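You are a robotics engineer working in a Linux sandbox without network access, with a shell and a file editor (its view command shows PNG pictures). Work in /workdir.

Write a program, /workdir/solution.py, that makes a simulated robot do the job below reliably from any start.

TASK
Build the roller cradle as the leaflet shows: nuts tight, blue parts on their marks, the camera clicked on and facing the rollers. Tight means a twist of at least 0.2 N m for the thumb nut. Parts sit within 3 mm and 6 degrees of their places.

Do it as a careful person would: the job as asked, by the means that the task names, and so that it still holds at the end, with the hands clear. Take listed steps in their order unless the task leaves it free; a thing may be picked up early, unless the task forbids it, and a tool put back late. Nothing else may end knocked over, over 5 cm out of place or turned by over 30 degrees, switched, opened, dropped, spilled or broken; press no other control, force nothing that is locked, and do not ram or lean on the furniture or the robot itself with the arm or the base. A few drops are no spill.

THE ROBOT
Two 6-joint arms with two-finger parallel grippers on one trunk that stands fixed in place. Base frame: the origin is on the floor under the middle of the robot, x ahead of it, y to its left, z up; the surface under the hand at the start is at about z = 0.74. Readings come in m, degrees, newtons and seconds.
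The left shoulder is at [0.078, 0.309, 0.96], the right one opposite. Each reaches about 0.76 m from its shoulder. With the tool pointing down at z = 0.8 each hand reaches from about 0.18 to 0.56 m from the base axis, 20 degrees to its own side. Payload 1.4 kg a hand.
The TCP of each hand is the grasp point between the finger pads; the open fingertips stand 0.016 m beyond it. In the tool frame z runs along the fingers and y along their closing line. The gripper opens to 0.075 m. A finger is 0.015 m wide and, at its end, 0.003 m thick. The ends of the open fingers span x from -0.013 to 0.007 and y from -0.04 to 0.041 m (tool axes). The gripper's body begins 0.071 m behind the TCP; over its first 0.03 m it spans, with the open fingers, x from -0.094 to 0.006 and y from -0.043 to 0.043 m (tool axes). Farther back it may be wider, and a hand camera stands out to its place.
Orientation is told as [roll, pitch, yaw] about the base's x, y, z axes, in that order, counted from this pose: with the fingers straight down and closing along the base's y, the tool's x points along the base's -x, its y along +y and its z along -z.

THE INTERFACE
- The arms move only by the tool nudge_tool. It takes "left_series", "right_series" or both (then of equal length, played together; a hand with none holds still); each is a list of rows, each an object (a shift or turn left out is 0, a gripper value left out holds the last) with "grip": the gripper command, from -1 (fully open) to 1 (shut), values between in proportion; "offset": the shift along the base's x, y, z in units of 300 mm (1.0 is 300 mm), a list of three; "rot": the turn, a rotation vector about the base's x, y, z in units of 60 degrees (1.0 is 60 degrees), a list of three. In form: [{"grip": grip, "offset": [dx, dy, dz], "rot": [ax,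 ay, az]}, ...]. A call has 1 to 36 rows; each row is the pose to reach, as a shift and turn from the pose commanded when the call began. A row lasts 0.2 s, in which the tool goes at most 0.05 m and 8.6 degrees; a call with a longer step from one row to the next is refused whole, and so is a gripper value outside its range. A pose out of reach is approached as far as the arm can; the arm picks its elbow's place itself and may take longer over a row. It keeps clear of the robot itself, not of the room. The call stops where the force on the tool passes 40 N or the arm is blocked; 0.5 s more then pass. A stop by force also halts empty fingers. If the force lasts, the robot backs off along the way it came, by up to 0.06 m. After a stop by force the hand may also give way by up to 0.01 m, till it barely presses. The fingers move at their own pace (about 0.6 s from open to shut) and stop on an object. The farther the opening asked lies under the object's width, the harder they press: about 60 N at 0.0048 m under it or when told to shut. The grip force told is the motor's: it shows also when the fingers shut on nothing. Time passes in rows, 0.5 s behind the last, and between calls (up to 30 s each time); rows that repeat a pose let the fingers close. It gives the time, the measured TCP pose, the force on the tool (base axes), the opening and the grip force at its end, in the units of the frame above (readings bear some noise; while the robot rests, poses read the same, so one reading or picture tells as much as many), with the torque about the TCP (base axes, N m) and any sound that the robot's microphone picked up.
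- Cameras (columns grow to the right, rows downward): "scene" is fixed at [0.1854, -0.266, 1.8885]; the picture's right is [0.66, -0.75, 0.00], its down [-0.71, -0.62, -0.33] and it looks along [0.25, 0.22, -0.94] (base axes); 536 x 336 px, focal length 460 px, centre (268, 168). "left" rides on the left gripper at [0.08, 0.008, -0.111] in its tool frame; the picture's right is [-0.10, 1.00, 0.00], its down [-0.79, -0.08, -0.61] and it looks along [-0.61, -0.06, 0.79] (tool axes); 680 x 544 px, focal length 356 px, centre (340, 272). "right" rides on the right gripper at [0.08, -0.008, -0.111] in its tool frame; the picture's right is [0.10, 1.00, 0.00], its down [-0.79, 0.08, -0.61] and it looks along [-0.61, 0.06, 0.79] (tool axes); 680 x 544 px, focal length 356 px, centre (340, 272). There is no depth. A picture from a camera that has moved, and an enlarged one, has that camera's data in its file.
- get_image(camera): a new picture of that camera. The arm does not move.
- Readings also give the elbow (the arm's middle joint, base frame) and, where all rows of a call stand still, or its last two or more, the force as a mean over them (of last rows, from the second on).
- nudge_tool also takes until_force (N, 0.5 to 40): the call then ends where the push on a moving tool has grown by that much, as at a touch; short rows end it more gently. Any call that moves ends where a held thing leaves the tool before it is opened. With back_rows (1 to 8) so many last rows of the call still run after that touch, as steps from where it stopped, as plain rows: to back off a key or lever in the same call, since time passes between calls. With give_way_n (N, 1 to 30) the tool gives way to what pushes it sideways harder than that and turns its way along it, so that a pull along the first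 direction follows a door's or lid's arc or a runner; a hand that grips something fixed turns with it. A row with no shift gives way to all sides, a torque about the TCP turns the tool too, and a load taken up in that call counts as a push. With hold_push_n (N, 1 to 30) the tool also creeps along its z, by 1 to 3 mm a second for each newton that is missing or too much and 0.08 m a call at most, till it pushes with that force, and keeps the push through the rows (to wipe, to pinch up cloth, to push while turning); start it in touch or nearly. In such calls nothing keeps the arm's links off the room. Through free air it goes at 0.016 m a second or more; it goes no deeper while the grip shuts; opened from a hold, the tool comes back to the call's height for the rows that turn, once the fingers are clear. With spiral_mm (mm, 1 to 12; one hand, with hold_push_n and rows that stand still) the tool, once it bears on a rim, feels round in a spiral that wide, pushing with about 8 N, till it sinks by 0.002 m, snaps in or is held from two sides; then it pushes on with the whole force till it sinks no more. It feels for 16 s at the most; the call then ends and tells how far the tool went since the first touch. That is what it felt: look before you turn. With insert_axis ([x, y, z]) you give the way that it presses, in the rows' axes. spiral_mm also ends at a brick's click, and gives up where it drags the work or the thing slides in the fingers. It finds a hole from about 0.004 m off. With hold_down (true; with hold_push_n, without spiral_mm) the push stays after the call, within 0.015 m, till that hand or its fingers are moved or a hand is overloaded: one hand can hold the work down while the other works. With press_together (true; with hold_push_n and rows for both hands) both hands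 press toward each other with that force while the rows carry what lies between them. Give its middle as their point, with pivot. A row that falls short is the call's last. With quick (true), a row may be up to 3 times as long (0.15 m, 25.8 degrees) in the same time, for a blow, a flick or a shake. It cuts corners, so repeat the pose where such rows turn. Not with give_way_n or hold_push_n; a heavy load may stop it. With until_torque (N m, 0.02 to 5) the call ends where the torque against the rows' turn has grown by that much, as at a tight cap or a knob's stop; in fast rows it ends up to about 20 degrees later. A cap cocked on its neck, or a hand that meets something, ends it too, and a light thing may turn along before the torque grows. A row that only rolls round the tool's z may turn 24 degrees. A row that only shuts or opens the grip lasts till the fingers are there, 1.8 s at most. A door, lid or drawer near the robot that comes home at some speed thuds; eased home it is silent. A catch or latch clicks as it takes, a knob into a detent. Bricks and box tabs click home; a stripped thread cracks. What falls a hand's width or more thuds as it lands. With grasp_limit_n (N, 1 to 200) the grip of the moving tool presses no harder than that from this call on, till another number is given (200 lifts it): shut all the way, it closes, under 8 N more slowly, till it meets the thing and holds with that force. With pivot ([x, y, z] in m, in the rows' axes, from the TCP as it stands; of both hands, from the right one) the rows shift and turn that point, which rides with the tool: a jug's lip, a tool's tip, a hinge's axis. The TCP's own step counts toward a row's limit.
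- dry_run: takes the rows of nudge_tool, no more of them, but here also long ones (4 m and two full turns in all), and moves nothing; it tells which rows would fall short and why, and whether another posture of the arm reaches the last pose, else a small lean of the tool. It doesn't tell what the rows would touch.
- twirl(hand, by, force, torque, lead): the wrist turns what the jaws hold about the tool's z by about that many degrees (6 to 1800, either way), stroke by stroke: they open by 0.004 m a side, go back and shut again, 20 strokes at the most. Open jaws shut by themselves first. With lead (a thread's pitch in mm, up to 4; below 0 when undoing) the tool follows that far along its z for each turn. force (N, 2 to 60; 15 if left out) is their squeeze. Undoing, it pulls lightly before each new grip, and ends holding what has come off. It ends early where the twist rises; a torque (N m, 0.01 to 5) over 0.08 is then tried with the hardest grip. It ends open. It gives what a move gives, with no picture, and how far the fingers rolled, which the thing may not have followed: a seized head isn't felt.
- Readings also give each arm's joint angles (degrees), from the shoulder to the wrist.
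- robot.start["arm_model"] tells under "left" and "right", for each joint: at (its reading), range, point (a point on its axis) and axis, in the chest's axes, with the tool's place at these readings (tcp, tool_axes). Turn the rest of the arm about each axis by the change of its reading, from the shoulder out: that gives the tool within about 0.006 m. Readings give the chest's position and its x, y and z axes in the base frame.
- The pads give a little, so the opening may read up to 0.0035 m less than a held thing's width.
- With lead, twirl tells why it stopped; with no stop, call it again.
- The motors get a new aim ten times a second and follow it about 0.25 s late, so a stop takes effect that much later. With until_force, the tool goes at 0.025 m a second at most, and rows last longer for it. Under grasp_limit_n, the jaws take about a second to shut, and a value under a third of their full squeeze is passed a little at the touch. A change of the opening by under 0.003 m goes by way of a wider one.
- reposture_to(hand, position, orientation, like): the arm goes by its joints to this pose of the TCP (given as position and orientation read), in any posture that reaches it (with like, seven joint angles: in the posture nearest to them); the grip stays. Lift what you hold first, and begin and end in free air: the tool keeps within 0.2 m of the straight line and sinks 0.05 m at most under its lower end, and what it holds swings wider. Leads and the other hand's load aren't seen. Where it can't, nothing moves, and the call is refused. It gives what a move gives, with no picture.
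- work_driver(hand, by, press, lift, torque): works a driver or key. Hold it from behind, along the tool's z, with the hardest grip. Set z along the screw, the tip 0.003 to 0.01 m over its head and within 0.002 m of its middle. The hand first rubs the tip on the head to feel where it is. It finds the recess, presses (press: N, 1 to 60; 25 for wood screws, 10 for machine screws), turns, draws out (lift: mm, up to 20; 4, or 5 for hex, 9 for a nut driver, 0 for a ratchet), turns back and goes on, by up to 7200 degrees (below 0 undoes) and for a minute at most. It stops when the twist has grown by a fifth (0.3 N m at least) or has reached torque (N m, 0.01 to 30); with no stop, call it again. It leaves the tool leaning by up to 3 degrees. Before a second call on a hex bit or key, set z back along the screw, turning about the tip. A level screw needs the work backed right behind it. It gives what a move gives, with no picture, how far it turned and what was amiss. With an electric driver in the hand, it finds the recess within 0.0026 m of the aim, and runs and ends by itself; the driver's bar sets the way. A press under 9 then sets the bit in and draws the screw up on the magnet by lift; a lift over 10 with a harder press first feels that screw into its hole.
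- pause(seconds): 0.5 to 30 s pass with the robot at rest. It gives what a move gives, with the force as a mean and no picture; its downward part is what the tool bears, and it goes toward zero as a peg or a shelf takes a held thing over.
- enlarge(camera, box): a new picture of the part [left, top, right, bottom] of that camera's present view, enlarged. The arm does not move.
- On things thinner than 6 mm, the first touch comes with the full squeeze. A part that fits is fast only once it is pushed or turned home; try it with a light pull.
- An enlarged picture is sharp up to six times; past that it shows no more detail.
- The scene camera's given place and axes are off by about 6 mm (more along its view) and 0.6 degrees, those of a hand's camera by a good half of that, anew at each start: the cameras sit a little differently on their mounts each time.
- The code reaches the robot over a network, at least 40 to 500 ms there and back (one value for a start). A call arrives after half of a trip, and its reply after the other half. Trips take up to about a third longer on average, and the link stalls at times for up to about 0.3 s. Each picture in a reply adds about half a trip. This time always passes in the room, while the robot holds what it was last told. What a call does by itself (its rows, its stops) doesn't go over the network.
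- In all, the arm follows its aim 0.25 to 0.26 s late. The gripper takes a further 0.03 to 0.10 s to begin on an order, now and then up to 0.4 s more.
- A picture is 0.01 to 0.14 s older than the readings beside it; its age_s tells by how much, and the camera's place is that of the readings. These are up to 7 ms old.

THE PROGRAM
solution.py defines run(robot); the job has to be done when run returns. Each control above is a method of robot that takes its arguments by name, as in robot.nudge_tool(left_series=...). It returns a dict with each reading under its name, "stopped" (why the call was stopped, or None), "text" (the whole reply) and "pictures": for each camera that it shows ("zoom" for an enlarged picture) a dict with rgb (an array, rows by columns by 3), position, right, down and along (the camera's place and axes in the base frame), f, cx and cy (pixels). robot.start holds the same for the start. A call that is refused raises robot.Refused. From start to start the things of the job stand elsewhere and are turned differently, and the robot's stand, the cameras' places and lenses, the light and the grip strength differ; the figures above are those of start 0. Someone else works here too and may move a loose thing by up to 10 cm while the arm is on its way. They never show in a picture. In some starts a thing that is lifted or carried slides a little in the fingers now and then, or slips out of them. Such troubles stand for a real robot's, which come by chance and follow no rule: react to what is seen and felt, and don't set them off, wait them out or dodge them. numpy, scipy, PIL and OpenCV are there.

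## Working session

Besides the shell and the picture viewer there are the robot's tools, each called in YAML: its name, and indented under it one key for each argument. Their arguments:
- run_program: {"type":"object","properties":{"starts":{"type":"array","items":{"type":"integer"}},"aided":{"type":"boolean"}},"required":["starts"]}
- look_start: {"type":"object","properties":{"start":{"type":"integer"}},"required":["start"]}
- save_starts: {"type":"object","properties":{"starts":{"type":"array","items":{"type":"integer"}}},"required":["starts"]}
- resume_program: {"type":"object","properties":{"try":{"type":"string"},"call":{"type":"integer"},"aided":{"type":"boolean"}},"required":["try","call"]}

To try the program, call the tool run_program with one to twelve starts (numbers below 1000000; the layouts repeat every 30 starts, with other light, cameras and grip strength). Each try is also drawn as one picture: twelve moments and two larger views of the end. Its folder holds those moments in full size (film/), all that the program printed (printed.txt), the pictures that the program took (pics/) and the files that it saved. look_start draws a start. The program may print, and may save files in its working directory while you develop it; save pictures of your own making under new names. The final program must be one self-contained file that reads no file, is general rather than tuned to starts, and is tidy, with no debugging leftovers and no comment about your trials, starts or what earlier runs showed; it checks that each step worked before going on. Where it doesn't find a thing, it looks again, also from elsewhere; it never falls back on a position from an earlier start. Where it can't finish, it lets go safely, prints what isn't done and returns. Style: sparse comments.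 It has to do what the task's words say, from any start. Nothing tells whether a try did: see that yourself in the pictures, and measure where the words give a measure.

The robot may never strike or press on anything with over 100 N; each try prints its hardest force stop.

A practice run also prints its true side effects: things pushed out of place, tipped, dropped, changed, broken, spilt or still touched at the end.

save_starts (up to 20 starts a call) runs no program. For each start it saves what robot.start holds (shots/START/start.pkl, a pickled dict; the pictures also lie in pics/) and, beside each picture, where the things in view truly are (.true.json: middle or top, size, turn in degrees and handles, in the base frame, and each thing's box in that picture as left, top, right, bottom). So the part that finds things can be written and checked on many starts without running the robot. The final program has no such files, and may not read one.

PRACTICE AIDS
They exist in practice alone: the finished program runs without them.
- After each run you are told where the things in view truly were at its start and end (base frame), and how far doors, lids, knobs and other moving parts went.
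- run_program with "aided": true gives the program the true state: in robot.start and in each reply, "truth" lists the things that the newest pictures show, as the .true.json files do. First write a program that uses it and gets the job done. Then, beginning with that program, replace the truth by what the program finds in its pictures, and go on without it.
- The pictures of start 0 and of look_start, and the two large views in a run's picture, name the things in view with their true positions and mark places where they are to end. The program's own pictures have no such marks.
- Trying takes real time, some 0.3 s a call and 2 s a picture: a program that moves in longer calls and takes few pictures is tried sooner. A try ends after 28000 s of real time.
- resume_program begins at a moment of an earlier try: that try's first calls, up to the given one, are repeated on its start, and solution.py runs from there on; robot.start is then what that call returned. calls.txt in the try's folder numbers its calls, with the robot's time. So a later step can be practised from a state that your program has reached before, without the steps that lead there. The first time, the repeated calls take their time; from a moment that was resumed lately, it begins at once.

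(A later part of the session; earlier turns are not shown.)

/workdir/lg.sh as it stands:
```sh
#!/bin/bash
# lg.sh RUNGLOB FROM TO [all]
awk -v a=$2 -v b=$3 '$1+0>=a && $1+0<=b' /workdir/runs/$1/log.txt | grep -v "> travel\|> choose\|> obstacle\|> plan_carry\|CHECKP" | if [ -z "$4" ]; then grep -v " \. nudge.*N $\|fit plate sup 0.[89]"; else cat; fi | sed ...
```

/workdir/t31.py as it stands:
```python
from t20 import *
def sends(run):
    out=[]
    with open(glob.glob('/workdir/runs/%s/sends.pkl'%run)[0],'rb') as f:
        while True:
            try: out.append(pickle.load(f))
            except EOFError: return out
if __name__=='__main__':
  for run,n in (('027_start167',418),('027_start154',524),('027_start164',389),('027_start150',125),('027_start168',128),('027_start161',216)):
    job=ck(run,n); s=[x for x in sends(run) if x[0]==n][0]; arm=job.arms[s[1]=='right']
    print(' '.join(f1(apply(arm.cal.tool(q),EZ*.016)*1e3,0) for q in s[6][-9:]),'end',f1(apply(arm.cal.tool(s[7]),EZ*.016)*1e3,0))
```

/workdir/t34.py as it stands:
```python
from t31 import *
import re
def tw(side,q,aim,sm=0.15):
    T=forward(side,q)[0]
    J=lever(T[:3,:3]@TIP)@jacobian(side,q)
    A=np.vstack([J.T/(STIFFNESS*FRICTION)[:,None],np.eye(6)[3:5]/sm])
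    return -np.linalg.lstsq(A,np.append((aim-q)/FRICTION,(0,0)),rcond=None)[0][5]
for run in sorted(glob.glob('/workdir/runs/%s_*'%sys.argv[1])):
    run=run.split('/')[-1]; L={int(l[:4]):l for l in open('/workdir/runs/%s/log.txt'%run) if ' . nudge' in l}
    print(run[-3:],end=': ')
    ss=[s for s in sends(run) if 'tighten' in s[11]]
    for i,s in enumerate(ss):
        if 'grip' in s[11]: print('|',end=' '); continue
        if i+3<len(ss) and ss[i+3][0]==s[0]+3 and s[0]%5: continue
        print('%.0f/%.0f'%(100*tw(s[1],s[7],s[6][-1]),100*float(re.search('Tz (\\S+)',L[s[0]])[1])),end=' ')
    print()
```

run_program:
  starts: [151,169,170,171,172,173,175,176,177,178,179,192]

```text
start 151: the program ran to its end; ended at 2624 s after 1254 calls; force stops 0; side effects: none; picture: runs/028_start151/film.png
truly, at the start (base frame, m): cradle bracket middle [0.435, 0.041, 0.76], turned -104.0 degrees; cradle bracket middle [0.583, 0.169, 0.76], turned -148.0 degrees; cradle bracket middle [0.561, -0.356, 0.76], turned -148.0 degrees; cradle bracket middle [0.633, -0.321, 0.76], turned -102.0 degrees; cradle rail middle [0.338, -0.166, 0.75], turned -98.0 degrees; roller saddle middle [0.69, 0.052, 0.767], turned 57.0 degrees; roller middle [0.433, -0.459, 0.77], turned -126.0 degrees; roller middle [0.473, -0.488, 0.77], turned -126.0 degrees; roller saddle middle [0.443, 0.125, 0.767], turned 159.0 degrees; roller middle [0.514, -0.518, 0.77], turned -126.0 degrees; roller middle [0.554, -0.548, 0.77], turned -126.0 degrees; end stop middle [0.479, 0.203, 0.79], turned -173.0 degrees; camera post middle [0.372, -0.383, 0.788], turned 20.0 degrees; thumb nut middle [0.693, 0.356, 0.766], turned -1.0 degrees; thumb nut middle [0.4, 0.318,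 0.766], turned 58.0 degrees; thumb nut middle [0.543, -0.134, 0.778], turned -161.0 degrees
truly, at the end (base frame, m): cradle bracket middle [0.519, -0.195, 0.772], turned 90.0 degrees; cradle bracket middle [0.581, -0.005, 0.772], turned -91.0 degrees; cradle bracket middle [0.581, -0.195, 0.772], turned -90.0 degrees; cradle bracket middle [0.519, -0.006, 0.772], turned 90.0 degrees; cradle rail middle [0.55, -0.101, 0.762], turned -90.0 degrees; roller saddle middle [0.55, -0.058, 0.78], turned 91.0 degrees; roller middle [0.527, -0.142, 0.802], turned -91.0 degrees; roller middle [0.527, -0.057, 0.802], turned -89.0 degrees; roller saddle middle [0.55, -0.142, 0.78], turned 89.0 degrees; roller middle [0.573, -0.058, 0.802], turned -90.0 degrees; roller middle [0.573, -0.143, 0.802], turned -91.0 degrees; end stop middle [0.551, 0.038, 0.803], turned -90.0 degrees; camera post middle [0.549, -0.239, 0.801], turned 90.0 degrees; thumb nut middle [0.586, 0.008, 0.783], turned -20.0 degrees; thumb nut middle [0.514, 0.008, 0.783], turned 105.0 degrees; thumb nut middle [0.586, -0.208, 0.783], turned -123.0 degrees
The cradle is built.
['142 no grasp reaches the bracket', '607 stopped in row 6 (left hand): the held t'] calls 1254 pics 229 t 2624 real 2670 cpu 143 MB 348

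start 169: the program ran to its end; ended at 1981 s after 1110 calls; force stops 0; side effects: none; picture: runs/028_start169/film.png
truly, at the start (base frame, m): cradle bracket middle [0.413, 0.339, 0.76], turned -108.0 degrees; cradle bracket middle [0.288, 0.241, 0.76], turned 122.0 degrees; cradle bracket middle [0.354, -0.462, 0.76], turned 91.0 degrees; cradle bracket middle [0.519, -0.231, 0.76], turned 119.0 degrees; cradle rail middle [0.302, -0.038, 0.75], turned -116.0 degrees; roller saddle middle [0.612, 0.259, 0.767], turned -52.0 degrees; roller middle [0.455, -0.428, 0.77], turned -75.0 degrees; roller middle [0.503, -0.415, 0.77], turned -75.0 degrees; roller saddle middle [0.292, 0.464, 0.767], turned 26.0 degrees; roller middle [0.552, -0.402, 0.77], turned -75.0 degrees; roller middle [0.6, -0.389, 0.77], turned -75.0 degrees; end stop middle [0.469, 0.232, 0.79], turned -91.0 degrees; camera post middle [0.405, -0.22, 0.788], turned 155.0 degrees; thumb nut middle [0.214, 0.254, 0.766], turned 14.0 degrees; thumb nut middle [0.336, 0.367, 0.766], turned 56.0 degrees; thumb nut middle [0.425, 0.091, 0.778], turned 76.0 degrees
truly, at the end (base frame, m): cradle bracket middle [0.48, 0.095, 0.772], turned -90.0 degrees; cradle bracket middle [0.419, 0.095, 0.772], turned 90.0 degrees; cradle bracket middle [0.481, -0.095, 0.772], turned -90.0 degrees; cradle bracket middle [0.42, -0.095, 0.772], turned 91.0 degrees; cradle rail middle [0.45, -0.001, 0.762], turned -90.0 degrees; roller saddle middle [0.45, -0.042, 0.78], turned -90.0 degrees; roller middle [0.427, -0.042, 0.802], turned -90.0 degrees; roller middle [0.473, -0.042, 0.802], turned -90.0 degrees; roller saddle middle [0.45, 0.041, 0.78], turned 90.0 degrees; roller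 middle [0.428, 0.041, 0.802], turned -90.0 degrees; roller middle [0.473, 0.042, 0.802], turned -90.0 degrees; end stop middle [0.45, 0.138, 0.803], turned -90.0 degrees; camera post middle [0.45, -0.138, 0.801], turned -90.0 degrees; thumb nut middle [0.486, -0.108, 0.783], turned -77.0 degrees; thumb nut middle [0.414, 0.108, 0.783], turned 139.0 degrees; thumb nut middle [0.486, 0.108, 0.783], turned 39.0 degrees
The cradle is built.
['362 the thumb nut is not where it was'] calls 1110 pics 221 t 1981 real 2282 cpu 122 MB 541

start 170: the program ran to its end; ended at 2336 s after 1240 calls; force stops 0; side effects: none; picture: runs/028_start170/film.png
truly, at the start (base frame, m): cradle bracket middle [0.592, 0.219, 0.76], turned -9.0 degrees; cradle bracket middle [0.384, 0.023, 0.76], turned 109.0 degrees; cradle bracket middle [0.454, -0.279, 0.76], turned -179.0 degrees; cradle bracket middle [0.684, 0.042, 0.76], turned 41.0 degrees; cradle rail middle [0.45, -0.027, 0.75], turned 94.0 degrees; roller saddle middle [0.773, 0.201, 0.767], turned 11.0 degrees; roller middle [0.495, -0.381, 0.77], turned -88.0 degrees; roller middle [0.545, -0.379, 0.77], turned -88.0 degrees; roller saddle middle [0.488, 0.372, 0.767], turned -179.0 degrees; roller middle [0.595, -0.377, 0.77], turned -88.0 degrees; roller middle [0.645, -0.375, 0.77], turned -88.0 degrees; end stop middle [0.363, 0.278, 0.79], turned 167.0 degrees; camera post middle [0.543, -0.462, 0.788], turned 51.0 degrees; thumb nut middle [0.484, 0.195, 0.766], turned 174.0 degrees; thumb nut middle [0.478, 0.272, 0.766], turned -98.0 degrees; thumb nut middle [0.408, 0.391, 0.766], turned -136.0 degrees
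truly, at the end (base frame, m): cradle bracket middle [0.58, 0.095, 0.772], turned -90.0 degrees; cradle bracket middle [0.519, 0.095, 0.772], turned 90.0 degrees; cradle bracket middle [0.581, -0.095, 0.772], turned -90.0 degrees; cradle bracket middle [0.519, -0.095, 0.772], turned 89.0 degrees; cradle rail middle [0.55, 0.001, 0.762], turned 90.0 degrees; roller saddle middle [0.55, -0.042, 0.78], turned -90.0 degrees; roller middle [0.527, -0.041, 0.802], turned -90.0 degrees; roller middle [0.573, 0.041, 0.802], turned -92.0 degrees; roller saddle middle [0.55, 0.042, 0.78], turned 89.0 degrees; roller middle [0.527, 0.043, 0.802], turned -91.0 degrees; roller middle [0.573, -0.042, 0.802], turned -91.0 degrees; end stop middle [0.549, 0.138, 0.803], turned -90.0 degrees; camera post middle [0.55, -0.138, 0.801], turned 90.0 degrees; thumb nut middle [0.586, 0.108, 0.783], turned 170.0 degrees; thumb nut middle [0.514, 0.108, 0.783], turned -173.0 degrees; thumb nut middle [0.514, -0.108, 0.783], turned -86.0 degrees
The cradle is built.
['127 the bracket is not where it was'] calls 1240 pics 232 t 2336 real 2544 cpu 95 MB 348

start 171: the program ran to its end; ended at 1952 s after 1183 calls; force stops 0; side effects: none; picture: runs/028_start171/film.png
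truly, at the start (base frame, m): cradle bracket middle [0.403, 0.425, 0.76], turned 126.0 degrees; cradle bracket middle [0.631, 0.323, 0.76], turned 156.0 degrees; cradle bracket middle [0.631, 0.026, 0.76], turned -34.0 degrees; cradle bracket middle [0.757, -0.295, 0.76], turned -16.0 degrees; cradle rail middle [0.325, 0.119, 0.75], turned -95.0 degrees; roller saddle middle [0.409, 0.539, 0.767], turned -64.0 degrees; roller middle [0.451, -0.353, 0.77], turned -79.0 degrees; roller middle [0.5, -0.343, 0.77], turned -79.0 degrees; roller saddle middle [0.702, 0.46, 0.767], turned 66.0 degrees; roller middle [0.549, -0.334, 0.77], turned -79.0 degrees; roller middle [0.598, -0.324, 0.77], turned -79.0 degrees; end stop middle [0.559, 0.288, 0.79], turned 31.0 degrees; camera post middle [0.45, -0.171, 0.788], turned 82.0 degrees; thumb nut middle [0.549, 0.161, 0.778], turned 176.0 degrees; thumb nut middle [0.638, 0.248, 0.766], turned 48.0 degrees; thumb nut middle [0.313, 0.381, 0.766], turned 124.0 degrees
truly, at the end (base frame, m): cradle bracket middle [0.531, 0.145, 0.772], turned -90.0 degrees; cradle bracket middle [0.469, 0.145, 0.772], turned 90.0 degrees; cradle bracket middle [0.531, -0.045, 0.772], turned -90.0 degrees; cradle bracket middle [0.47, -0.045, 0.772], turned 91.0 degrees; cradle rail middle [0.5, 0.051, 0.762], turned -90.0 degrees; roller saddle middle [0.501, 0.092, 0.78], turned -90.0 degrees; roller middle [0.524, 0.091, 0.802], turned -90.0 degrees; roller middle [0.523, 0.008, 0.802], turned -90.0 degrees; roller saddle middle [0.501, 0.007, 0.78], turned 90.0 degrees; roller middle [0.478, 0.008, 0.802], turned -90.0 degrees; roller middle [0.478, 0.092, 0.802], turned -90.0 degrees; end stop middle [0.5, 0.188, 0.803],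 turned -90.0 degrees; camera post middle [0.501, -0.087, 0.801], turned 90.0 degrees; thumb nut middle [0.536, -0.058, 0.783], turned 124.0 degrees; thumb nut middle [0.464, 0.158, 0.783], turned 63.0 degrees; thumb nut middle [0.464, -0.058, 0.783], turned 157.0 degrees
The cradle is built.
['524 the thumb nut is not where it was'] calls 1183 pics 232 t 1952 real 2319 cpu 128 MB 534

start 172: the program ran to its end; ended at 1697 s after 1025 calls; force stops 0; side effects: none; picture: runs/028_start172/film.png
truly, at the start (base frame, m): cradle bracket middle [0.286, 0.014, 0.76], turned 92.0 degrees; cradle bracket middle [0.327, 0.313, 0.76], turned 42.0 degrees; cradle bracket middle [0.548, -0.275, 0.76], turned 159.0 degrees; cradle bracket middle [0.259, -0.345, 0.76], turned -151.0 degrees; cradle rail middle [0.342, -0.071, 0.75], turned -92.0 degrees; roller saddle middle [0.568, 0.089, 0.767], turned 21.0 degrees; roller middle [0.423, -0.358, 0.77], turned -97.0 degrees; roller middle [0.473, -0.364, 0.77], turned -97.0 degrees; roller saddle middle [0.231, 0.248, 0.767], turned 41.0 degrees; roller middle [0.523, -0.371, 0.77], turned -97.0 degrees; roller middle [0.572, -0.377, 0.77], turned -97.0 degrees; end stop middle [0.452, 0.255, 0.79], turned -103.0 degrees; camera post middle [0.564, -0.172, 0.788], turned -166.0 degrees; thumb nut middle [0.28, 0.38, 0.766], turned -104.0 degrees; thumb nut middle [0.502, 0.48, 0.766], turned -96.0 degrees; thumb nut middle [0.465, 0.147, 0.778], turned -67.0 degrees
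truly, at the end (base frame, m): cradle bracket middle [0.419, 0.095, 0.772], turned 89.0 degrees; cradle bracket middle [0.481, 0.095, 0.772], turned -90.0 degrees; cradle bracket middle [0.419, -0.095, 0.772], turned 89.0 degrees; cradle bracket middle [0.481, -0.095, 0.772], turned -90.0 degrees; cradle rail middle [0.45, 0.001, 0.762], turned -90.0 degrees; roller saddle middle [0.45, -0.042, 0.78], turned 90.0 degrees; roller middle [0.427, -0.043, 0.802], turned -91.0 degrees; roller middle [0.473, -0.042, 0.802], turned -90.0 degrees; roller saddle middle [0.45, 0.043, 0.78], turned 90.0 degrees; roller middle [0.427, 0.043, 0.802], turned -90.0 degrees; roller middle [0.472, 0.043, 0.802], turned -90.0 degrees; end stop middle [0.45, 0.138, 0.803], turned -90.0 degrees; camera post middle [0.449, -0.139, 0.801], turned -90.0 degrees; thumb nut middle [0.414, 0.108, 0.783], turned -169.0 degrees; thumb nut middle [0.486, 0.108, 0.783], turned -131.0 degrees; thumb nut middle [0.414, -0.108, 0.783], turned -90.0 degrees
The cradle is built.
[] calls 1025 pics 205 t 1697 real 1978 cpu 107 MB 275

start 173: the program ran to its end; ended at 2410 s after 1397 calls; force stops 0; side effects: none; picture: runs/028_start173/film.png
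truly, at the start (base frame, m): cradle bracket middle [0.495, 0.066, 0.76], turned 168.0 degrees; cradle bracket middle [0.288, 0.443, 0.76], turned 59.0 degrees; cradle bracket middle [0.465, -0.385, 0.76], turned 57.0 degrees; cradle rail middle [0.282, -0.141, 0.75], turned -84.0 degrees; roller saddle middle [0.539, 0.231, 0.767], turned 22.0 degrees; roller middle [0.408, -0.514, 0.77], turned -96.0 degrees; roller saddle middle [0.453, 0.163, 0.767], turned 70.0 degrees; roller middle [0.458, -0.519, 0.77], turned -96.0 degrees; roller middle [0.507, -0.524, 0.77], turned -96.0 degrees; end stop middle [0.308, 0.116, 0.79], turned -23.0 degrees; camera post middle [0.283, -0.334, 0.788], turned 166.0 degrees; thumb nut middle [0.429, 0.315, 0.778], turned -27.0 degrees; thumb nut middle [0.287, 0.188, 0.766], turned -53.0 degrees; thumb nut middle [0.376, 0.123, 0.766], turned 8.0 degrees; thumb nut middle [0.483, -0.003, 0.766], turned -88.0 degrees; camera middle [0.212, -0.05, 0.755], turned -131.0 degrees
truly, at the end (base frame, m): cradle bracket middle [0.369, -0.005, 0.772], turned 90.0 degrees; cradle bracket middle [0.431, -0.005, 0.772], turned -90.0 degrees; cradle bracket middle [0.369, -0.195, 0.772], turned 90.0 degrees; cradle bracket middle [0.431, -0.195, 0.772], turned -91.0 degrees; cradle rail middle [0.4, -0.101, 0.762], turned -90.0 degrees; roller saddle middle [0.399, -0.142, 0.78], turned 90.0 degrees; roller middle [0.422, -0.059, 0.802], turned -91.0 degrees; roller middle [0.377, -0.057, 0.802], turned -91.0 degrees; roller saddle middle [0.399, -0.058, 0.78], turned 89.0 degrees; roller middle [0.422, -0.143, 0.802], turned -90.0 degrees; roller middle [0.376, -0.142, 0.802], turned -89.0 degrees; end stop middle [0.4, 0.038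, 0.803], turned -90.0 degrees; camera post middle [0.4, -0.289, 0.77], turned -91.0 degrees; thumb nut middle [0.364, 0.008, 0.783], turned -61.0 degrees; thumb nut middle [0.436, 0.008, 0.783], turned -43.0 degrees; thumb nut middle [0.364, -0.208, 0.783], turned -68.0 degrees
f len(S.troubles)>S.limit: raise Enough()
                                ^^^^^^^^^^^^^^
dev.Enough
['55 the bracket is not where it was', '920 out of reach', '977 no loose camera post is found', '1020 no grasp reaches the camera post', '1032 no grasp reaches the camera post', '1106 no grasp reaches the camera post', '1185 no loose camera post is found', '1254 no loose camera post is found', '1325 no loose camera post is found', '1397 no loose camera post is found'] calls 1397 pics 398 t 2410 real 2676 cpu 245 MB 434

start 175: the program ran to its end; ended at 2137 s after 1222 calls; force stops 0; side effects: none; picture: runs/028_start175/film.png
truly, at the start (base frame, m): cradle bracket middle [0.305, 0.038, 0.76], turned -119.0 degrees; cradle bracket middle [0.434, 0.46, 0.76], turned -18.0 degrees; cradle bracket middle [0.676, -0.323, 0.76], turned 112.0 degrees; cradle bracket middle [0.621, -0.169, 0.76], turned 87.0 degrees; cradle rail middle [0.386, -0.045, 0.75], turned 84.0 degrees; roller saddle middle [0.448, 0.218, 0.767], turned -136.0 degrees; roller middle [0.528, -0.409, 0.77], turned -110.0 degrees; roller middle [0.576, -0.426, 0.77], turned -110.0 degrees; roller saddle middle [0.404, 0.33, 0.767], turned 91.0 degrees; roller middle [0.623, -0.443, 0.77], turned -110.0 degrees; roller middle [0.67, -0.46, 0.77], turned -110.0 degrees; end stop middle [0.285, 0.286, 0.79], turned -8.0 degrees; camera post middle [0.467, -0.32, 0.788], turned 176.0 degrees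; thumb nut middle [0.662, 0.233, 0.766], turned -148.0 degrees; thumb nut middle [0.535, 0.22, 0.766], turned 71.0 degrees; thumb nut middle [0.472, -0.068, 0.778], turned -102.0 degrees
truly, at the end (base frame, m): cradle bracket middle [0.531, -0.145, 0.772], turned -90.0 degrees; cradle bracket middle [0.531, 0.045, 0.772], turned -90.0 degrees; cradle bracket middle [0.47, -0.145, 0.772], turned 90.0 degrees; cradle bracket middle [0.469, 0.045, 0.772], turned 90.0 degrees; cradle rail middle [0.5, -0.05, 0.762], turned 90.0 degrees; roller saddle middle [0.5, -0.007, 0.78], turned -90.0 degrees; roller middle [0.477, -0.092, 0.802], turned -90.0 degrees; roller middle [0.523, -0.093, 0.802], turned -91.0 degrees; roller saddle middle [0.5, -0.093, 0.78], turned -90.0 degrees; roller middle [0.477, -0.008, 0.802], turned -90.0 degrees; roller middle [0.524, -0.008, 0.802], turned -90.0 degrees; end stop middle [0.5, 0.088, 0.803], turned -90.0 degrees; camera post middle [0.5, -0.188, 0.801], turned -90.0 degrees; thumb nut middle [0.464, -0.158, 0.783], turned -99.0 degrees; thumb nut middle [0.464, 0.058, 0.783], turned 67.0 degrees; thumb nut middle [0.536, -0.158, 0.783], turned -139.0 degrees
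The cradle is built.
['52 the bracket is not where it was'] calls 1222 pics 234 t 2136 real 2376 cpu 101 MB 348

start 176: the program ran to its end; ended at 1870 s after 1084 calls; force stops 0; side effects: none; picture: runs/028_start176/film.png
truly, at the start (base frame, m): cradle bracket middle [0.546, -0.033, 0.76], turned -108.0 degrees; cradle bracket middle [0.291, -0.212, 0.76], turned 89.0 degrees; cradle bracket middle [0.55, -0.187, 0.76], turned -30.0 degrees; cradle bracket middle [0.262, -0.412, 0.76], turned -24.0 degrees; cradle rail middle [0.338, -0.233, 0.75], turned -89.0 degrees; roller saddle middle [0.396, 0.162, 0.767], turned 11.0 degrees; roller middle [0.517, -0.485, 0.77], turned -104.0 degrees; roller middle [0.566, -0.498, 0.77], turned -104.0 degrees; roller saddle middle [0.257, 0.263, 0.767], turned 80.0 degrees; roller middle [0.614, -0.51, 0.77], turned -104.0 degrees; roller middle [0.662, -0.523, 0.77], turned -104.0 degrees; end stop middle [0.342, 0.073, 0.79], turned -162.0 degrees; camera post middle [0.419, -0.545, 0.788], turned -69.0 degrees; thumb nut middle [0.286, 0.164, 0.766], turned 37.0 degrees; thumb nut middle [0.529, 0.077, 0.766], turned -14.0 degrees; thumb nut middle [0.341, 0.191, 0.766], turned 145.0 degrees
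truly, at the end (base frame, m): cradle bracket middle [0.481, -0.055, 0.772], turned -90.0 degrees; cradle bracket middle [0.419, -0.245, 0.772], turned 90.0 degrees; cradle bracket middle [0.48, -0.245, 0.772], turned -90.0 degrees; cradle bracket middle [0.42, -0.055, 0.772], turned 90.0 degrees; cradle rail middle [0.45, -0.149, 0.762], turned 90.0 degrees; roller saddle middle [0.45, -0.108, 0.78], turned 90.0 degrees; roller middle [0.473, -0.108, 0.802], turned -90.0 degrees; roller middle [0.427, -0.109, 0.802], turned -90.0 degrees; roller saddle middle [0.45, -0.192, 0.78], turned -90.0 degrees; roller middle [0.473, -0.192, 0.802], turned -90.0 degrees; roller middle [0.428, -0.192, 0.802], turned -90.0 degrees; end stop middle [0.45, -0.012, 0.803], turned -90.0 degrees; camera post middle [0.45, -0.289, 0.801], turned 91.0 degrees; thumb nut middle [0.486, -0.258, 0.783], turned -72.0 degrees; thumb nut middle [0.486, -0.042, 0.783], turned 36.0 degrees; thumb nut middle [0.414, -0.258, 0.783], turned 95.0 degrees
The cradle is built.
[] calls 1084 pics 225 t 1870 real 2128 cpu 88 MB 270

start 177: the program ran to its end; ended at 2939 s after 1544 calls; force stops 0; side effects: none; picture: runs/028_start177/film.png
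truly, at the start (base frame, m): cradle bracket middle [0.673, 0.219, 0.76], turned -59.0 degrees; cradle bracket middle [0.435, 0.211, 0.76], turned -88.0 degrees; cradle bracket middle [0.691, -0.315, 0.76], turned -6.0 degrees; cradle bracket middle [0.794, -0.347, 0.76], turned -17.0 degrees; cradle rail middle [0.426, -0.138, 0.75], turned 94.0 degrees; roller saddle middle [0.575, 0.232, 0.767], turned 37.0 degrees; roller middle [0.475, -0.366, 0.77], turned -107.0 degrees; roller middle [0.523, -0.38, 0.77], turned -107.0 degrees; roller saddle middle [0.559, 0.407, 0.767], turned -35.0 degrees; roller middle [0.571, -0.395, 0.77], turned -107.0 degrees; roller middle [0.618, -0.409, 0.77], turned -107.0 degrees; end stop middle [0.427, 0.376, 0.79], turned 83.0 degrees; camera post middle [0.362, -0.165, 0.788], turned -108.0 degrees; thumb nut middle [0.572, 0.084, 0.778], turned -162.0 degrees; thumb nut middle [0.665, 0.335, 0.778], turned -35.0 degrees; thumb nut middle [0.515, 0.48, 0.766], turned 78.0 degrees
truly, at the end (base frame, m): cradle bracket middle [0.581, 0.094, 0.772], turned -90.0 degrees; cradle bracket middle [0.581, -0.095, 0.772], turned -90.0 degrees; cradle bracket middle [0.519, -0.095, 0.772], turned 90.0 degrees; cradle bracket middle [0.52, 0.095, 0.772], turned 88.0 degrees; cradle rail middle [0.55, 0.0, 0.762], turned 90.0 degrees; roller saddle middle [0.55, -0.042, 0.78], turned 90.0 degrees; roller middle [0.527, 0.041, 0.802], turned -91.0 degrees; roller middle [0.527, -0.042, 0.802], turned -90.0 degrees; roller saddle middle [0.55, 0.042, 0.78], turned -90.0 degrees; roller middle [0.573, -0.042, 0.802], turned -90.0 degrees; roller middle [0.572, 0.041, 0.802], turned -90.0 degrees; end stop middle [0.55, 0.139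, 0.803], turned -90.0 degrees; camera post middle [0.549, -0.137, 0.801], turned -90.0 degrees; thumb nut middle [0.586, -0.108, 0.783], turned -144.0 degrees; thumb nut middle [0.514, -0.108, 0.783], turned -44.0 degrees; thumb nut middle [0.514, 0.108, 0.783], turned 23.0 degrees
The cradle is built.
['88 the bracket is not where it was', '1204 the roller is not in its place', '1246 the roller is not in its place', '1381 the roller is not in its place'] calls 1544 pics 280 t 2938 real 3045 cpu 239 MB 348

start 178: the program ran to its end; ended at 1729 s after 1043 calls; force stops 0; side effects: none; picture: runs/028_start178/film.png
truly, at the start (base frame, m): cradle bracket middle [0.556, -0.091, 0.76], turned -103.0 degrees; cradle bracket middle [0.739, 0.142, 0.76], turned 61.0 degrees; cradle bracket middle [0.581, -0.3, 0.76], turned 100.0 degrees; cradle bracket middle [0.494, -0.356, 0.76], turned 151.0 degrees; cradle rail middle [0.322, -0.098, 0.75], turned 88.0 degrees; roller saddle middle [0.318, 0.098, 0.767], turned 66.0 degrees; roller middle [0.392, -0.49, 0.77], turned -100.0 degrees; roller middle [0.441, -0.499, 0.77], turned -100.0 degrees; roller saddle middle [0.358, 0.387, 0.767], turned -65.0 degrees; roller middle [0.49, -0.508, 0.77], turned -100.0 degrees; roller middle [0.539, -0.517, 0.77], turned -100.0 degrees; end stop middle [0.39, 0.27, 0.79], turned 104.0 degrees; camera post middle [0.259, 0.009, 0.788], turned 56.0 degrees; thumb nut middle [0.32, 0.16, 0.766], turned -167.0 degrees; thumb nut middle [0.313, 0.206, 0.766], turned -70.0 degrees; thumb nut middle [0.539, 0.08, 0.766], turned 74.0 degrees
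truly, at the end (base frame, m): cradle bracket middle [0.481, -0.195, 0.772], turned -90.0 degrees; cradle bracket middle [0.419, -0.195, 0.772], turned 90.0 degrees; cradle bracket middle [0.419, -0.005, 0.772], turned 90.0 degrees; cradle bracket middle [0.481, -0.005, 0.772], turned -90.0 degrees; cradle rail middle [0.45, -0.1, 0.762], turned 90.0 degrees; roller saddle middle [0.45, -0.142, 0.78], turned 90.0 degrees; roller middle [0.426, -0.059, 0.802], turned -90.0 degrees; roller middle [0.473, -0.142, 0.802], turned -90.0 degrees; roller saddle middle [0.449, -0.058, 0.78], turned -90.0 degrees; roller middle [0.473, -0.058, 0.802], turned -90.0 degrees; roller middle [0.427, -0.142, 0.802], turned -90.0 degrees; end stop middle [0.45, 0.038, 0.803], turned -90.0 degrees; camera post middle [0.45, -0.238, 0.801], turned -90.0 degrees; thumb nut middle [0.486, -0.208, 0.783], turned -12.0 degrees; thumb nut middle [0.414, -0.208, 0.783], turned -110.0 degrees; thumb nut middle [0.486, 0.008, 0.783], turned 8.0 degrees
The cradle is built.
['159 the bracket needs another grasp'] calls 1043 pics 203 t 1729 real 1969 cpu 88 MB 348

start 179: the program ran to its end; ended at 1968 s after 1164 calls; force stops 0; side effects: none; picture: runs/028_start179/film.png
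truly, at the start (base frame, m): cradle bracket middle [0.335, 0.19, 0.76], turned 94.0 degrees; cradle bracket middle [0.501, 0.474, 0.76], turned 117.0 degrees; cradle bracket middle [0.295, -0.367, 0.76], turned -80.0 degrees; cradle bracket middle [0.415, -0.441, 0.76], turned 94.0 degrees; cradle rail middle [0.387, -0.121, 0.75], turned -83.0 degrees; roller saddle middle [0.306, 0.277, 0.767], turned 151.0 degrees; roller middle [0.52, -0.409, 0.77], turned -109.0 degrees; roller middle [0.567, -0.426, 0.77], turned -109.0 degrees; roller saddle middle [0.587, 0.075, 0.767], turned -46.0 degrees; roller middle [0.615, -0.442, 0.77], turned -109.0 degrees; roller middle [0.662, -0.459, 0.77], turned -109.0 degrees; end stop middle [0.386, 0.291, 0.79], turned 115.0 degrees; camera post middle [0.616, -0.177, 0.788], turned 20.0 degrees; thumb nut middle [0.677, 0.342, 0.766], turned -135.0 degrees; thumb nut middle [0.414, 0.127, 0.752], turned -16.0 degrees; thumb nut middle [0.419, 0.442, 0.766], turned -44.0 degrees
truly, at the end (base frame, m): cradle bracket middle [0.469, 0.045, 0.772], turned 90.0 degrees; cradle bracket middle [0.531, 0.045, 0.772], turned -90.0 degrees; cradle bracket middle [0.469, -0.145, 0.772], turned 89.0 degrees; cradle bracket middle [0.531, -0.145, 0.772], turned -90.0 degrees; cradle rail middle [0.5, -0.05, 0.762], turned -90.0 degrees; roller saddle middle [0.5, -0.007, 0.78], turned 90.0 degrees; roller middle [0.477, -0.008, 0.802], turned -90.0 degrees; roller middle [0.477, -0.091, 0.802], turned -90.0 degrees; roller saddle middle [0.5, -0.092, 0.78], turned -90.0 degrees; roller middle [0.523, -0.091, 0.802], turned -90.0 degrees; roller middle [0.523, -0.007, 0.802], turned -90.0 degrees; end stop middle [0.5, 0.088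, 0.803], turned -90.0 degrees; camera post middle [0.5, -0.189, 0.801], turned 91.0 degrees; thumb nut middle [0.464, -0.158, 0.783], turned 103.0 degrees; thumb nut middle [0.536, -0.158, 0.783], turned 43.0 degrees; thumb nut middle [0.464, 0.058, 0.783], turned -143.0 degrees
The cradle is built.
[] calls 1164 pics 230 t 1968 real 2274 cpu 108 MB 354

start 192: the program ran to its end; ended at 2950 s after 1492 calls; force stops 1, the hardest at 40 N; side effects: none; picture: runs/028_start192/film.png
truly, at the start (base frame, m): cradle bracket middle [0.493, 0.485, 0.76], turned -9.0 degrees; cradle bracket middle [0.672, 0.1, 0.76], turned -8.0 degrees; cradle bracket middle [0.429, -0.206, 0.76], turned -168.0 degrees; cradle bracket middle [0.53, -0.202, 0.76], turned 166.0 degrees; cradle rail middle [0.409, 0.005, 0.75], turned 82.0 degrees; roller saddle middle [0.38, 0.452, 0.767], turned 152.0 degrees; roller middle [0.433, -0.323, 0.77], turned -120.0 degrees; roller middle [0.476, -0.348, 0.77], turned -120.0 degrees; roller saddle middle [0.667, 0.251, 0.767], turned 93.0 degrees; roller middle [0.52, -0.372, 0.77], turned -120.0 degrees; roller middle [0.563, -0.397, 0.77], turned -120.0 degrees; end stop middle [0.376, 0.258, 0.79], turned -30.0 degrees; camera post middle [0.344, 0.074, 0.788], turned -153.0 degrees; thumb nut middle [0.386, 0.337, 0.766], turned 161.0 degrees; thumb nut middle [0.738, 0.392, 0.766], turned 64.0 degrees; thumb nut middle [0.564, 0.306, 0.766], turned -73.0 degrees
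truly, at the end (base frame, m): cradle bracket middle [0.581, 0.145, 0.772], turned -90.0 degrees; cradle bracket middle [0.519, 0.145, 0.772], turned 90.0 degrees; cradle bracket middle [0.581, -0.045, 0.772], turned -90.0 degrees; cradle bracket middle [0.519, -0.045, 0.772], turned 90.0 degrees; cradle rail middle [0.55, 0.051, 0.762], turned 90.0 degrees; roller saddle middle [0.55, 0.093, 0.78], turned 90.0 degrees; roller middle [0.573, 0.009, 0.802], turned -89.0 degrees; roller middle [0.526, 0.092, 0.802], turned -90.0 degrees; roller saddle middle [0.55, 0.008, 0.78], turned 91.0 degrees; roller middle [0.527, 0.007, 0.802], turned -89.0 degrees; roller middle [0.573, 0.092, 0.802], turned -90.0 degrees; end stop middle [0.55, 0.188, 0.803], turned -90.0 degrees; camera post middle [0.55, -0.089, 0.801], turned 90.0 degrees; thumb nut middle [0.514, 0.158, 0.783], turned -136.0 degrees; thumb nut middle [0.586, -0.058, 0.783], turned 22.0 degrees; thumb nut middle [0.586, 0.158, 0.783], turned -125.0 degrees
The cradle is built.
['1078 stopped in row 3 (right hand): the force', '1180 the roller does not go in'] calls 1492 pics 287 t 2950 real 3031 cpu 113 MB 356
```

```bash
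cd /tmp/w; python3 /workdir/t34.py 028 | cut -c1-420; cd /workdir; ./lg.sh 028_start173 880 925 | tail -70
```

```text
151: | 58/26 67/34 80/40 | 63/30 67/42 1/1 | 59/35 65/38 | 48/30 58/46 67/55 
169: | 17/8 2/0 | -3/1 | 35/24 53/42 57/49 62/51 | 44/35 53/41 67/52 | 14/6 43/29 51/35 64/41 | 40/20 48/34 60/44 68/50 
170: | 64/23 77/32 87/53 1/-6 | 55/30 74/65 -1/-1 | 44/37 60/50 69/58 | 13/1 1/-3 | -2/-4 | 12/8 16/10 2/2 | -6/1 | 47/37 59/41 70/51 
171: -1/3 | 12/11 1/-2 | -4/-4 | 11/-1 1/-4 | -2/-6 | 21/13 43/33 52/40 61/51 | 50/48 57/38 64/50 | 14/1 48/30 58/40 66/50 | 56/42 57/42 66/56 
172: | 35/25 48/32 55/50 65/51 | 50/40 57/47 73/59 | 41/28 53/35 59/44 71/56 | 49/28 59/43 60/49 71/53 
173: | 47/32 56/39 61/48 | 42/29 56/36 65/49 | 45/25 52/40 67/51 | 46/30 56/37 66/51 
175: | 29/13 56/33 70/40 2/1 | 42/28 52/42 62/46 | 12/5 12/1 -0/-2 | -4/-3 | 17/12 29/24 50/38 63/49 1/2 | 49/29 58/41 66/47 
176: -0/-1 | 50/37 58/43 70/52 | 42/25 55/38 61/43 | 42/20 50/41 61/46 | 16/12 42/22 52/32 62/50 
177: | 67/36 69/39 | 61/34 75/49 | 13/6 14/4 1/-3 | -5/-7 | 12/7 15/8 2/4 | -4/1 -0/-4 | 46/34 54/40 60/47 | 43/31 51/42 64/48 
178: | 49/23 56/49 69/47 | 37/25 50/33 58/40 65/51 | 17/7 52/32 58/47 70/54 | 41/28 53/31 63/43 
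179: | 45/30 50/33 75/45 4/1 | 45/29 53/39 64/52 | 11/8 20/8 2/-2 | -4/-3 | 51/34 56/46 67/52 1/7 | 19/5 55/36 60/46 69/53 
192: | 59/33 74/43 | 61/30 77/42 2/0 | 51/36 56/48 63/43 | 42/27 48/36 63/48 
 881 1448.9 settle 2 [-0.3 -0.3 -5.2 -0.2 -0.1 0.0] -> [-0.2 -0.2 -0.1 -0.0 0.1 -0.0] 
 881 1448.9 > slide_to left
 881 1448.9 > align left 0.0005 1.5
 882 1448.9 fit saddle sup 0.87 seen 32 d [-0.0 -0.1 -0.1 -0.0 -0.0 -0.0] x2 0
 882 1448.9 fit stop sup 0.95 seen 95 d [-0.0 -0.1 0.0 -0.0 -0.0 -0.2] x2 0
 882 1448.9 > let_go left 0.0517
 885 1453.2 > accept left <end stop [381 39 803]> <at end stop [-138 0]>
 886 1453.2 fit stop sup 0.93 seen 114 d [0.2 0.1 0.2 -0.2 -0.0 -0.1] x2 0
 886 1453.2 BUILT <at end stop [-138 0]> [0.1 0.2 0.2 0.0 -0.2 -0.1]
 886 1453.2 > advance <at camera post [138 0]>
 886 1453.2 < choose <camera post [267 -335 788]> 
 886 1453.2 < plan_carry <carry right 0.0 w18 o34 lean 15 to [384 -237 752]> 
 886 1453.2 > pick <camera post [267 -335 788]> <carry right 0.0 w18 o34 lean 15 to [384 -237 752]>
 888 1460.5 . repos r 0 [97.7 -524.6 1030.4] F [-1 1 -2] Tz 0.00 gap 25.0 0N 
 890 1463.6 fit post sup 0.91 seen 97 d [0.4 -0.7 0.3 0.0 0.3 -0.1] x2 1
 891 1465.1 settle 0 [-0.6 -0.4 -0.7 -0.0 -0.4 0.3] -> [-0.6 -0.4 -0.7 -0.0 -0.4 0.3] 
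 893 1467.1 fit post sup 0.91 seen 149 d [-0.1 0.5 0.3 0.0 0.2 -0.1] x2 0
 895 1469.3 settle 2 [1.0 -0.9 -0.6 -0.2 -0.7 -0.1] -> [-0.4 0.3 -0.1 0.2 -0.1 0.1] 
 898 1472.2 fit post sup 0.92 seen 125 d [-0.2 0.3 0.0 0.1 -0.1 0.1] x2 0
 898 1472.2 > seat right <at camera post [138 0]>
 898 1472.2 > bring right 0.0315
 900 1477.7 fit post sup 0.89 seen 99 d [0.0 -0.3 -0.2 0.2 0.0 -0.2] x2 0
 901 1479.8 > insert right <at camera post [138 0]> 0
 901 1479.8 > align right 0.0225
 902 1479.8 fit post sup 0.92 seen 115 d [-0.0 0.1 0.0 -0.0 0.0 0.1] x2 0
 905 1483.2 settle 3 [3.2 -0.1 -8.1 -0.2 -0.5 -0.1] -> [0.1 -0.2 0.2 0.1 -0.1 0.1] 
 906 1483.2 fit post sup 0.91 seen 117 d [-0.0 -0.1 -0.0 0.1 0.0 -0.0] x2 0
 908 1485.6 settle 2 [0.2 -0.6 -6.6 -0.0 -0.2 0.1] -> [0.0 -0.1 0.3 0.2 -0.6 -0.0] 
 910 1488.4 settle 1 [0.8 0.1 -4.5 0.1 -0.1 -0.0] -> [-0.2 -0.2 -0.1 0.0 -0.1 -0.0] 
 910 1488.4 > slide_to right
 910 1488.4 > align right 0.0005 1.5
 911 1488.4 fit post sup 0.86 seen 85 d [-0.0 0.2 0.2 -0.2 -0.0 0.1] x2 0
 911 1488.4 > let_go right 0.0338
 914 1492.9 > accept right <camera post [384 -236 801]> <at camera post [138 0]>
 915 1492.9 fit post sup 0.88 seen 115 d [0.2 0.6 -0.1 -0.0 -0.0 -0.1] x2 0
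 915 1492.9 BUILT <at camera post [138 0]> [-0.5 0.3 -0.1 0.0 -0.0 -0.1]
 915 1492.9 > advance <at camera [0 0]>
 915 1492.9 < choose <camera [193 -51 755]> 
 915 1492.9 < plan_carry <carry right 1.3 w44 o60 lean -10 to [384 -237 840]> 
 915 1492.9 > pick <camera [193 -51 755]> <carry right 1.3 w44 o60 lean -10 to [384 -237 840]>
 917 1499.9 fit camera sup 0.92 seen 65 d [0.2 -0.2 -0.7 0.1 -0.1 -0.3] x2 1
 919 1502.3 . nudge r 2 [208.9 -45.7 788.2] F [-0 0 1] Tz -0.04 gap 59.0 0N right hand out of reach, approached as far as the arm can: row 1 (row 1: the arm would meet th
 920 1503.1 . repos r 0 [209.5 -46.2 788.5] F [-0 0 -2] Tz -0.02 gap 59.0 0N 
 920 1503.1 TROUBLE out of reach
 920 1503.1 PRINT Trying again: out of reach.
 920 1503.1 > recover
 921 1505.1 > inspect
 921 1505.1 > advance <at camera [0 0]>
 921 1505.1 < choose <camera [193 -51 754]> 
 921 1505.1 < plan_carry <carry right 1.3 w44 o60 lean -10 to [384 -237 840]> 
 921 1505.1 > pick <camera [193 -51 754]> <carry right 1.3 w44 o60 lean -10 to [384 -237 840]>
 923 1507.1 fit camera sup 0.95 seen 66 d [-0.0 0.1 -0.7 0.1 -0.0 0.1] x2 1
 925 1509.6 settle 1 [0.5 1.3 -3.3 0.1 -0.2 0.1] -> [-0.8 -0.7 -0.5 -0.3 0.3 -0.1] 
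```

View /workdir/runs/028_start173/film.png

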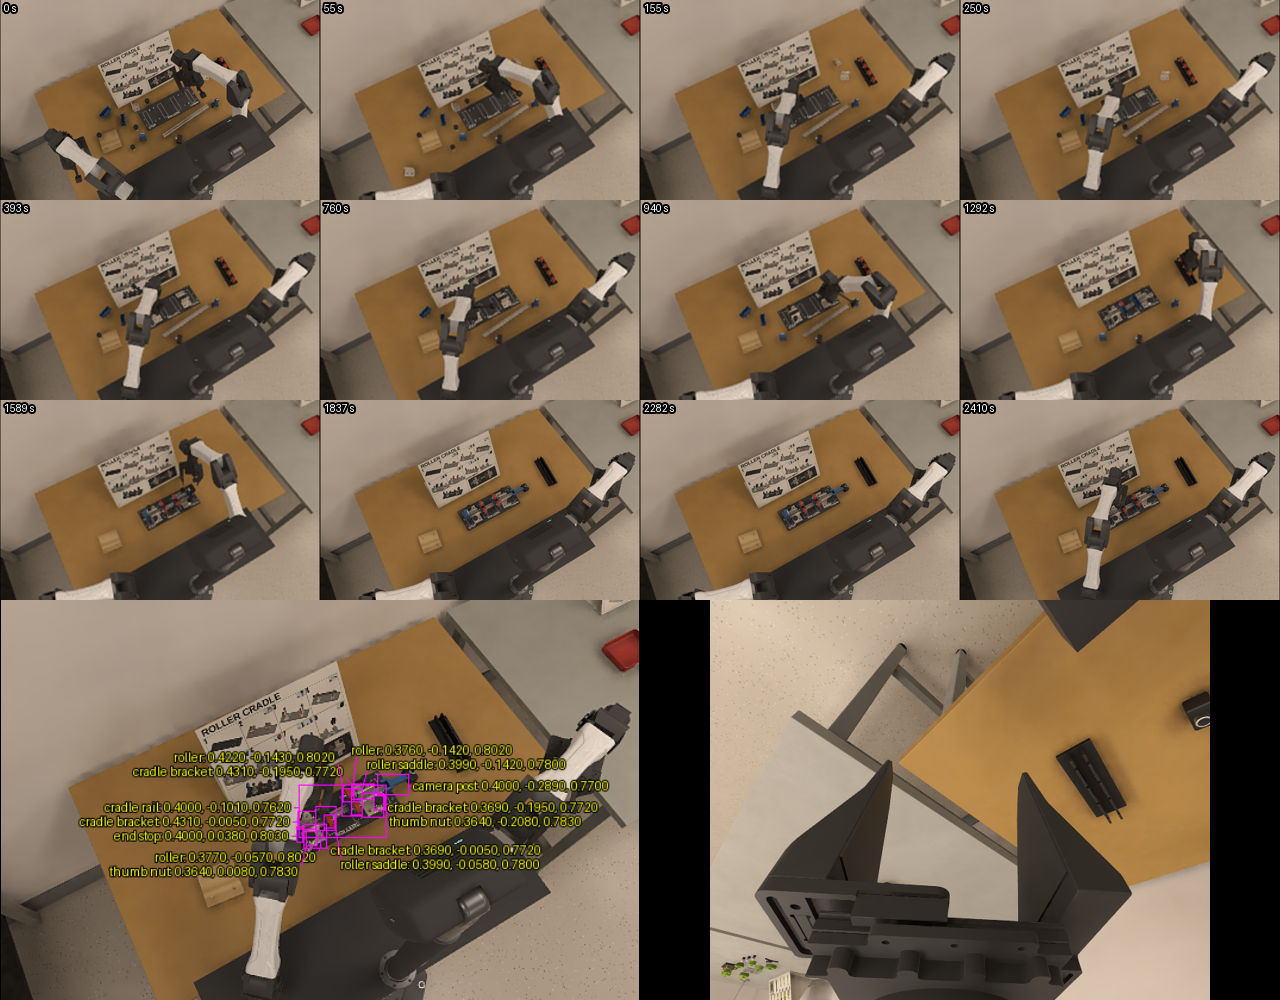

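```bash
cd /workdir; ./lg.sh 028_start173 926 962 all | grep -v "fit plate sup 0.[89]" | head -120; ls runs/028_start173/o | awk -F_ '$1>=926 && $1<=962' | tr '\n' ' '
```

```text
 926 1511.2 . nudge r 5 [208.0 -46.2 764.2] F [-0 -1 0] Tz -0.04 gap 59.0 0N 
 927 1511.2 fit camera sup 0.93 seen 80 d [0.2 -0.5 -0.4 0.3 0.1 -0.2] x2 1
 928 1512.4 . nudge r 2 [209.9 -44.7 762.2] F [1 4 -1] Tz -0.05 gap 59.0 0N 
 928 1512.4 settle 1 [1.5 1.3 -1.5 0.3 0.0 -0.3] -> [0.1 -0.6 0.5 -0.3 0.3 -0.1] 
 929 1513.9 . nudge r 1 [209.2 -45.1 762.2] F [1 1 0] Tz 0.00 gap 43.4 60N 
 930 1515.7 . nudge r 6 [209.2 -45.5 800.5] F [0 0 0] Tz 0.03 gap 43.4 60N 
 931 1515.7 fit camera sup 0.91 seen 67 d [0.5 0.8 0.3 0.4 0.5 -0.2] x2 1
 931 1515.7 > seat right <at camera [0 0]>
 931 1515.7 > bring right 0.02
 932 1519.7 . nudge r 15 [404.0 -230.4 905.8] F [-1 -0 -1] Tz -0.01 gap 43.4 60N 
 933 1519.7 fit post sup 0.93 seen 57 d [0.0 0.0 0.3 0.1 0.0 -0.0] x2 0
 933 1519.7 fit camera sup 0.91 seen 58 d [0.3 0.2 -0.3 -0.2 -0.4 0.0] x2 0
 934 1521.7 . nudge r 6 [403.7 -231.2 880.4] F [1 -1 -1] Tz -0.01 gap 43.4 60N 
 934 1521.7 > insert right <at camera [0 0]> 0.002
 934 1521.7 > align right 0.011
 935 1521.7 fit post sup 0.91 seen 72 d [0.0 -0.1 0.5 -0.1 -0.0 0.0] x2 0
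 935 1521.7 fit camera sup 0.89 seen 67 d [-0.2 -0.3 0.5 0.1 0.2 -0.0] x2 0
 936 1523.2 . nudge r 3 [406.3 -230.8 876.3] F [-2 -0 -1] Tz 0.01 gap 43.4 60N 
 937 1524.2 . nudge r 2 [405.7 -231.6 874.5] F [0 0 -0] Tz -0.05 gap 43.4 60N 
 938 1525.3 . nudge r 2 [405.9 -230.0 874.4] F [2 1 -0] Tz 0.03 gap 43.4 60N 
 939 1526.3 . nudge r 2 [405.9 -231.6 874.4] F [-1 -0 -0] Tz -0.01 gap 43.4 60N 
 939 1526.3 settle 4 [2.9 -0.6 -5.9 -0.2 -0.4 0.1] -> [0.6 -0.3 0.2 0.1 -0.1 -0.1] 
 940 1526.3 fit post sup 0.91 seen 72 d [0.0 -0.0 0.2 -0.0 0.0 -0.0] x2 0
 940 1526.3 fit camera sup 0.93 seen 67 d [-0.1 0.0 0.0 0.3 0.3 -0.0] x2 0
 941 1527.8 . nudge r 3 [405.7 -230.9 868.7] F [-2 -1 -1] Tz -0.02 gap 43.4 60N 
 942 1528.8 . nudge r 2 [405.3 -231.3 867.0] F [0 0 -1] Tz -0.02 gap 43.4 60N 
 943 1529.8 . nudge r 2 [405.9 -231.0 867.8] F [-0 1 -0] Tz -0.03 gap 43.4 60N 
 943 1529.8 settle 3 [0.5 -0.2 -6.6 -0.4 -0.3 -0.1] -> [0.4 -0.3 0.0 -0.1 -0.3 0.0] 
 944 1530.8 . nudge r 2 [406.0 -230.5 866.5] F [-2 -0 0] Tz 0.02 gap 43.4 60N 
 944 1530.8 settle 1 [0.4 -0.3 -2.0 -0.1 -0.3 0.0] -> [0.3 -0.5 -0.7 -0.0 -0.4 0.1] 
 944 1530.8 > click right
 945 1531.8 . nudge r 2 [406.0 -230.0 863.8] F [2 -0 1] Tz -0.01 gap 43.4 60N 
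 946 1532.8 . nudge r 2 [405.8 -229.5 862.8] F [1 1 3] Tz -0.05 gap 43.4 60N 
 947 1533.8 . nudge r 2 [405.7 -229.5 862.5] F [2 0 4] Tz -0.03 gap 43.4 60N 
 948 1534.8 . nudge r 2 [404.6 -229.0 861.3] F [-2 -1 3] Tz 0.02 gap 43.4 60N heard: snap
 949 1535.6 . nudge r 1 [405.2 -229.2 862.0] F [1 -1 1] Tz 0.02 gap 43.4 60N 
 949 1535.6 > slide_to right
 949 1535.6 > align right 0.0005 1.5
 950 1535.6 fit post sup 0.91 seen 58 d [-0.0 0.0 0.1 -0.1 -0.0 -0.1] x2 0
 950 1535.6 fit camera sup 0.95 seen 64 d [0.0 0.0 -0.1 0.1 -0.0 0.0] x2 0
 951 1536.9 . nudge r 2 [405.5 -229.7 862.1] F [1 1 0] Tz 0.00 gap 43.4 60N 
 952 1537.9 . nudge r 2 [405.1 -229.4 862.3] F [0 -1 -0] Tz 0.03 gap 43.4 60N 
 953 1538.9 . nudge r 2 [404.8 -230.3 862.3] F [-3 -1 1] Tz 0.01 gap 43.4 60N 
 953 1538.9 settle 3 [0.7 -1.5 0.1 -0.4 -0.4 0.2] -> [1.0 -0.1 -0.0 0.1 -0.1 -0.0] 
 954 1538.9 fit post sup 0.94 seen 58 d [0.0 -0.1 0.1 0.3 -0.0 0.0] x2 0
 954 1538.9 fit camera sup 0.94 seen 64 d [0.0 0.0 -0.1 -0.2 0.1 0.0] x2 0
 955 1540.2 . nudge r 2 [405.3 -230.1 862.5] F [2 2 2] Tz 0.04 gap 43.4 60N 
 956 1541.1 . nudge r 2 [405.2 -230.8 862.5] F [1 0 1] Tz -0.01 gap 43.4 60N 
 956 1541.1 settle 2 [1.1 -0.8 0.0 0.3 -0.2 -0.1] -> [0.7 -0.6 -0.1 0.3 -0.2 -0.1] 
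 957 1541.1 fit post sup 0.94 seen 58 d [0.0 -0.1 -0.0 0.1 0.0 -0.0] x2 0
 957 1541.1 fit camera sup 0.94 seen 64 d [-0.0 0.1 -0.1 -0.2 0.2 0.1] x2 0
 957 1541.1 > let_go right 0.0595
 958 1542.2 . nudge r 1 [405.0 -230.4 862.4] F [-0 -0 0] Tz 0.01 gap 43.4 60N 
 959 1543.2 . nudge r 1 [405.3 -230.4 862.4] F [0 1 -0] Tz 0.03 gap 59.3 0N 
 960 1545.4 . nudge r 8 [407.4 -229.2 903.5] F [1 -0 -0] Tz 0.01 gap 59.3 0N 
 960 1545.4 > accept right <camera [383 -232 856]> <at camera [0 0]>
 961 1545.4 fit camera sup 0.94 seen 77 d [-0.2 1.3 -1.9 -0.0 -0.1 -0.8] x2 3
 961 1545.4 BUILT <at camera [0 0]> [0.0 -0.8 0.6 0.7 0.5 -0.8]
 961 1545.4 > inspect <at saddle [-42 0]>
 962 1551.2 . nudge r 24 [424.3 -244.9 860.1] F [0 -0 0] Tz 0.05 gap 74.9 0N 
0927_camera.jpg 0931_camera.jpg 0933_camera.jpg 0933_plate.jpg 0933_post.jpg 0935_camera.jpg 0935_plate.jpg 0935_post.jpg 0940_camera.jpg 0940_plate.jpg 0940_post.jpg 0950_camera.jpg 0950_plate.jpg 0950_post.jpg 0954_camera.jpg 0954_plate.jpg 0954_post.jpg 0957_camera.jpg 0957_plate.jpg 0957_post.jpg 0961_camera.jpg 0961_plate.jpg 
```

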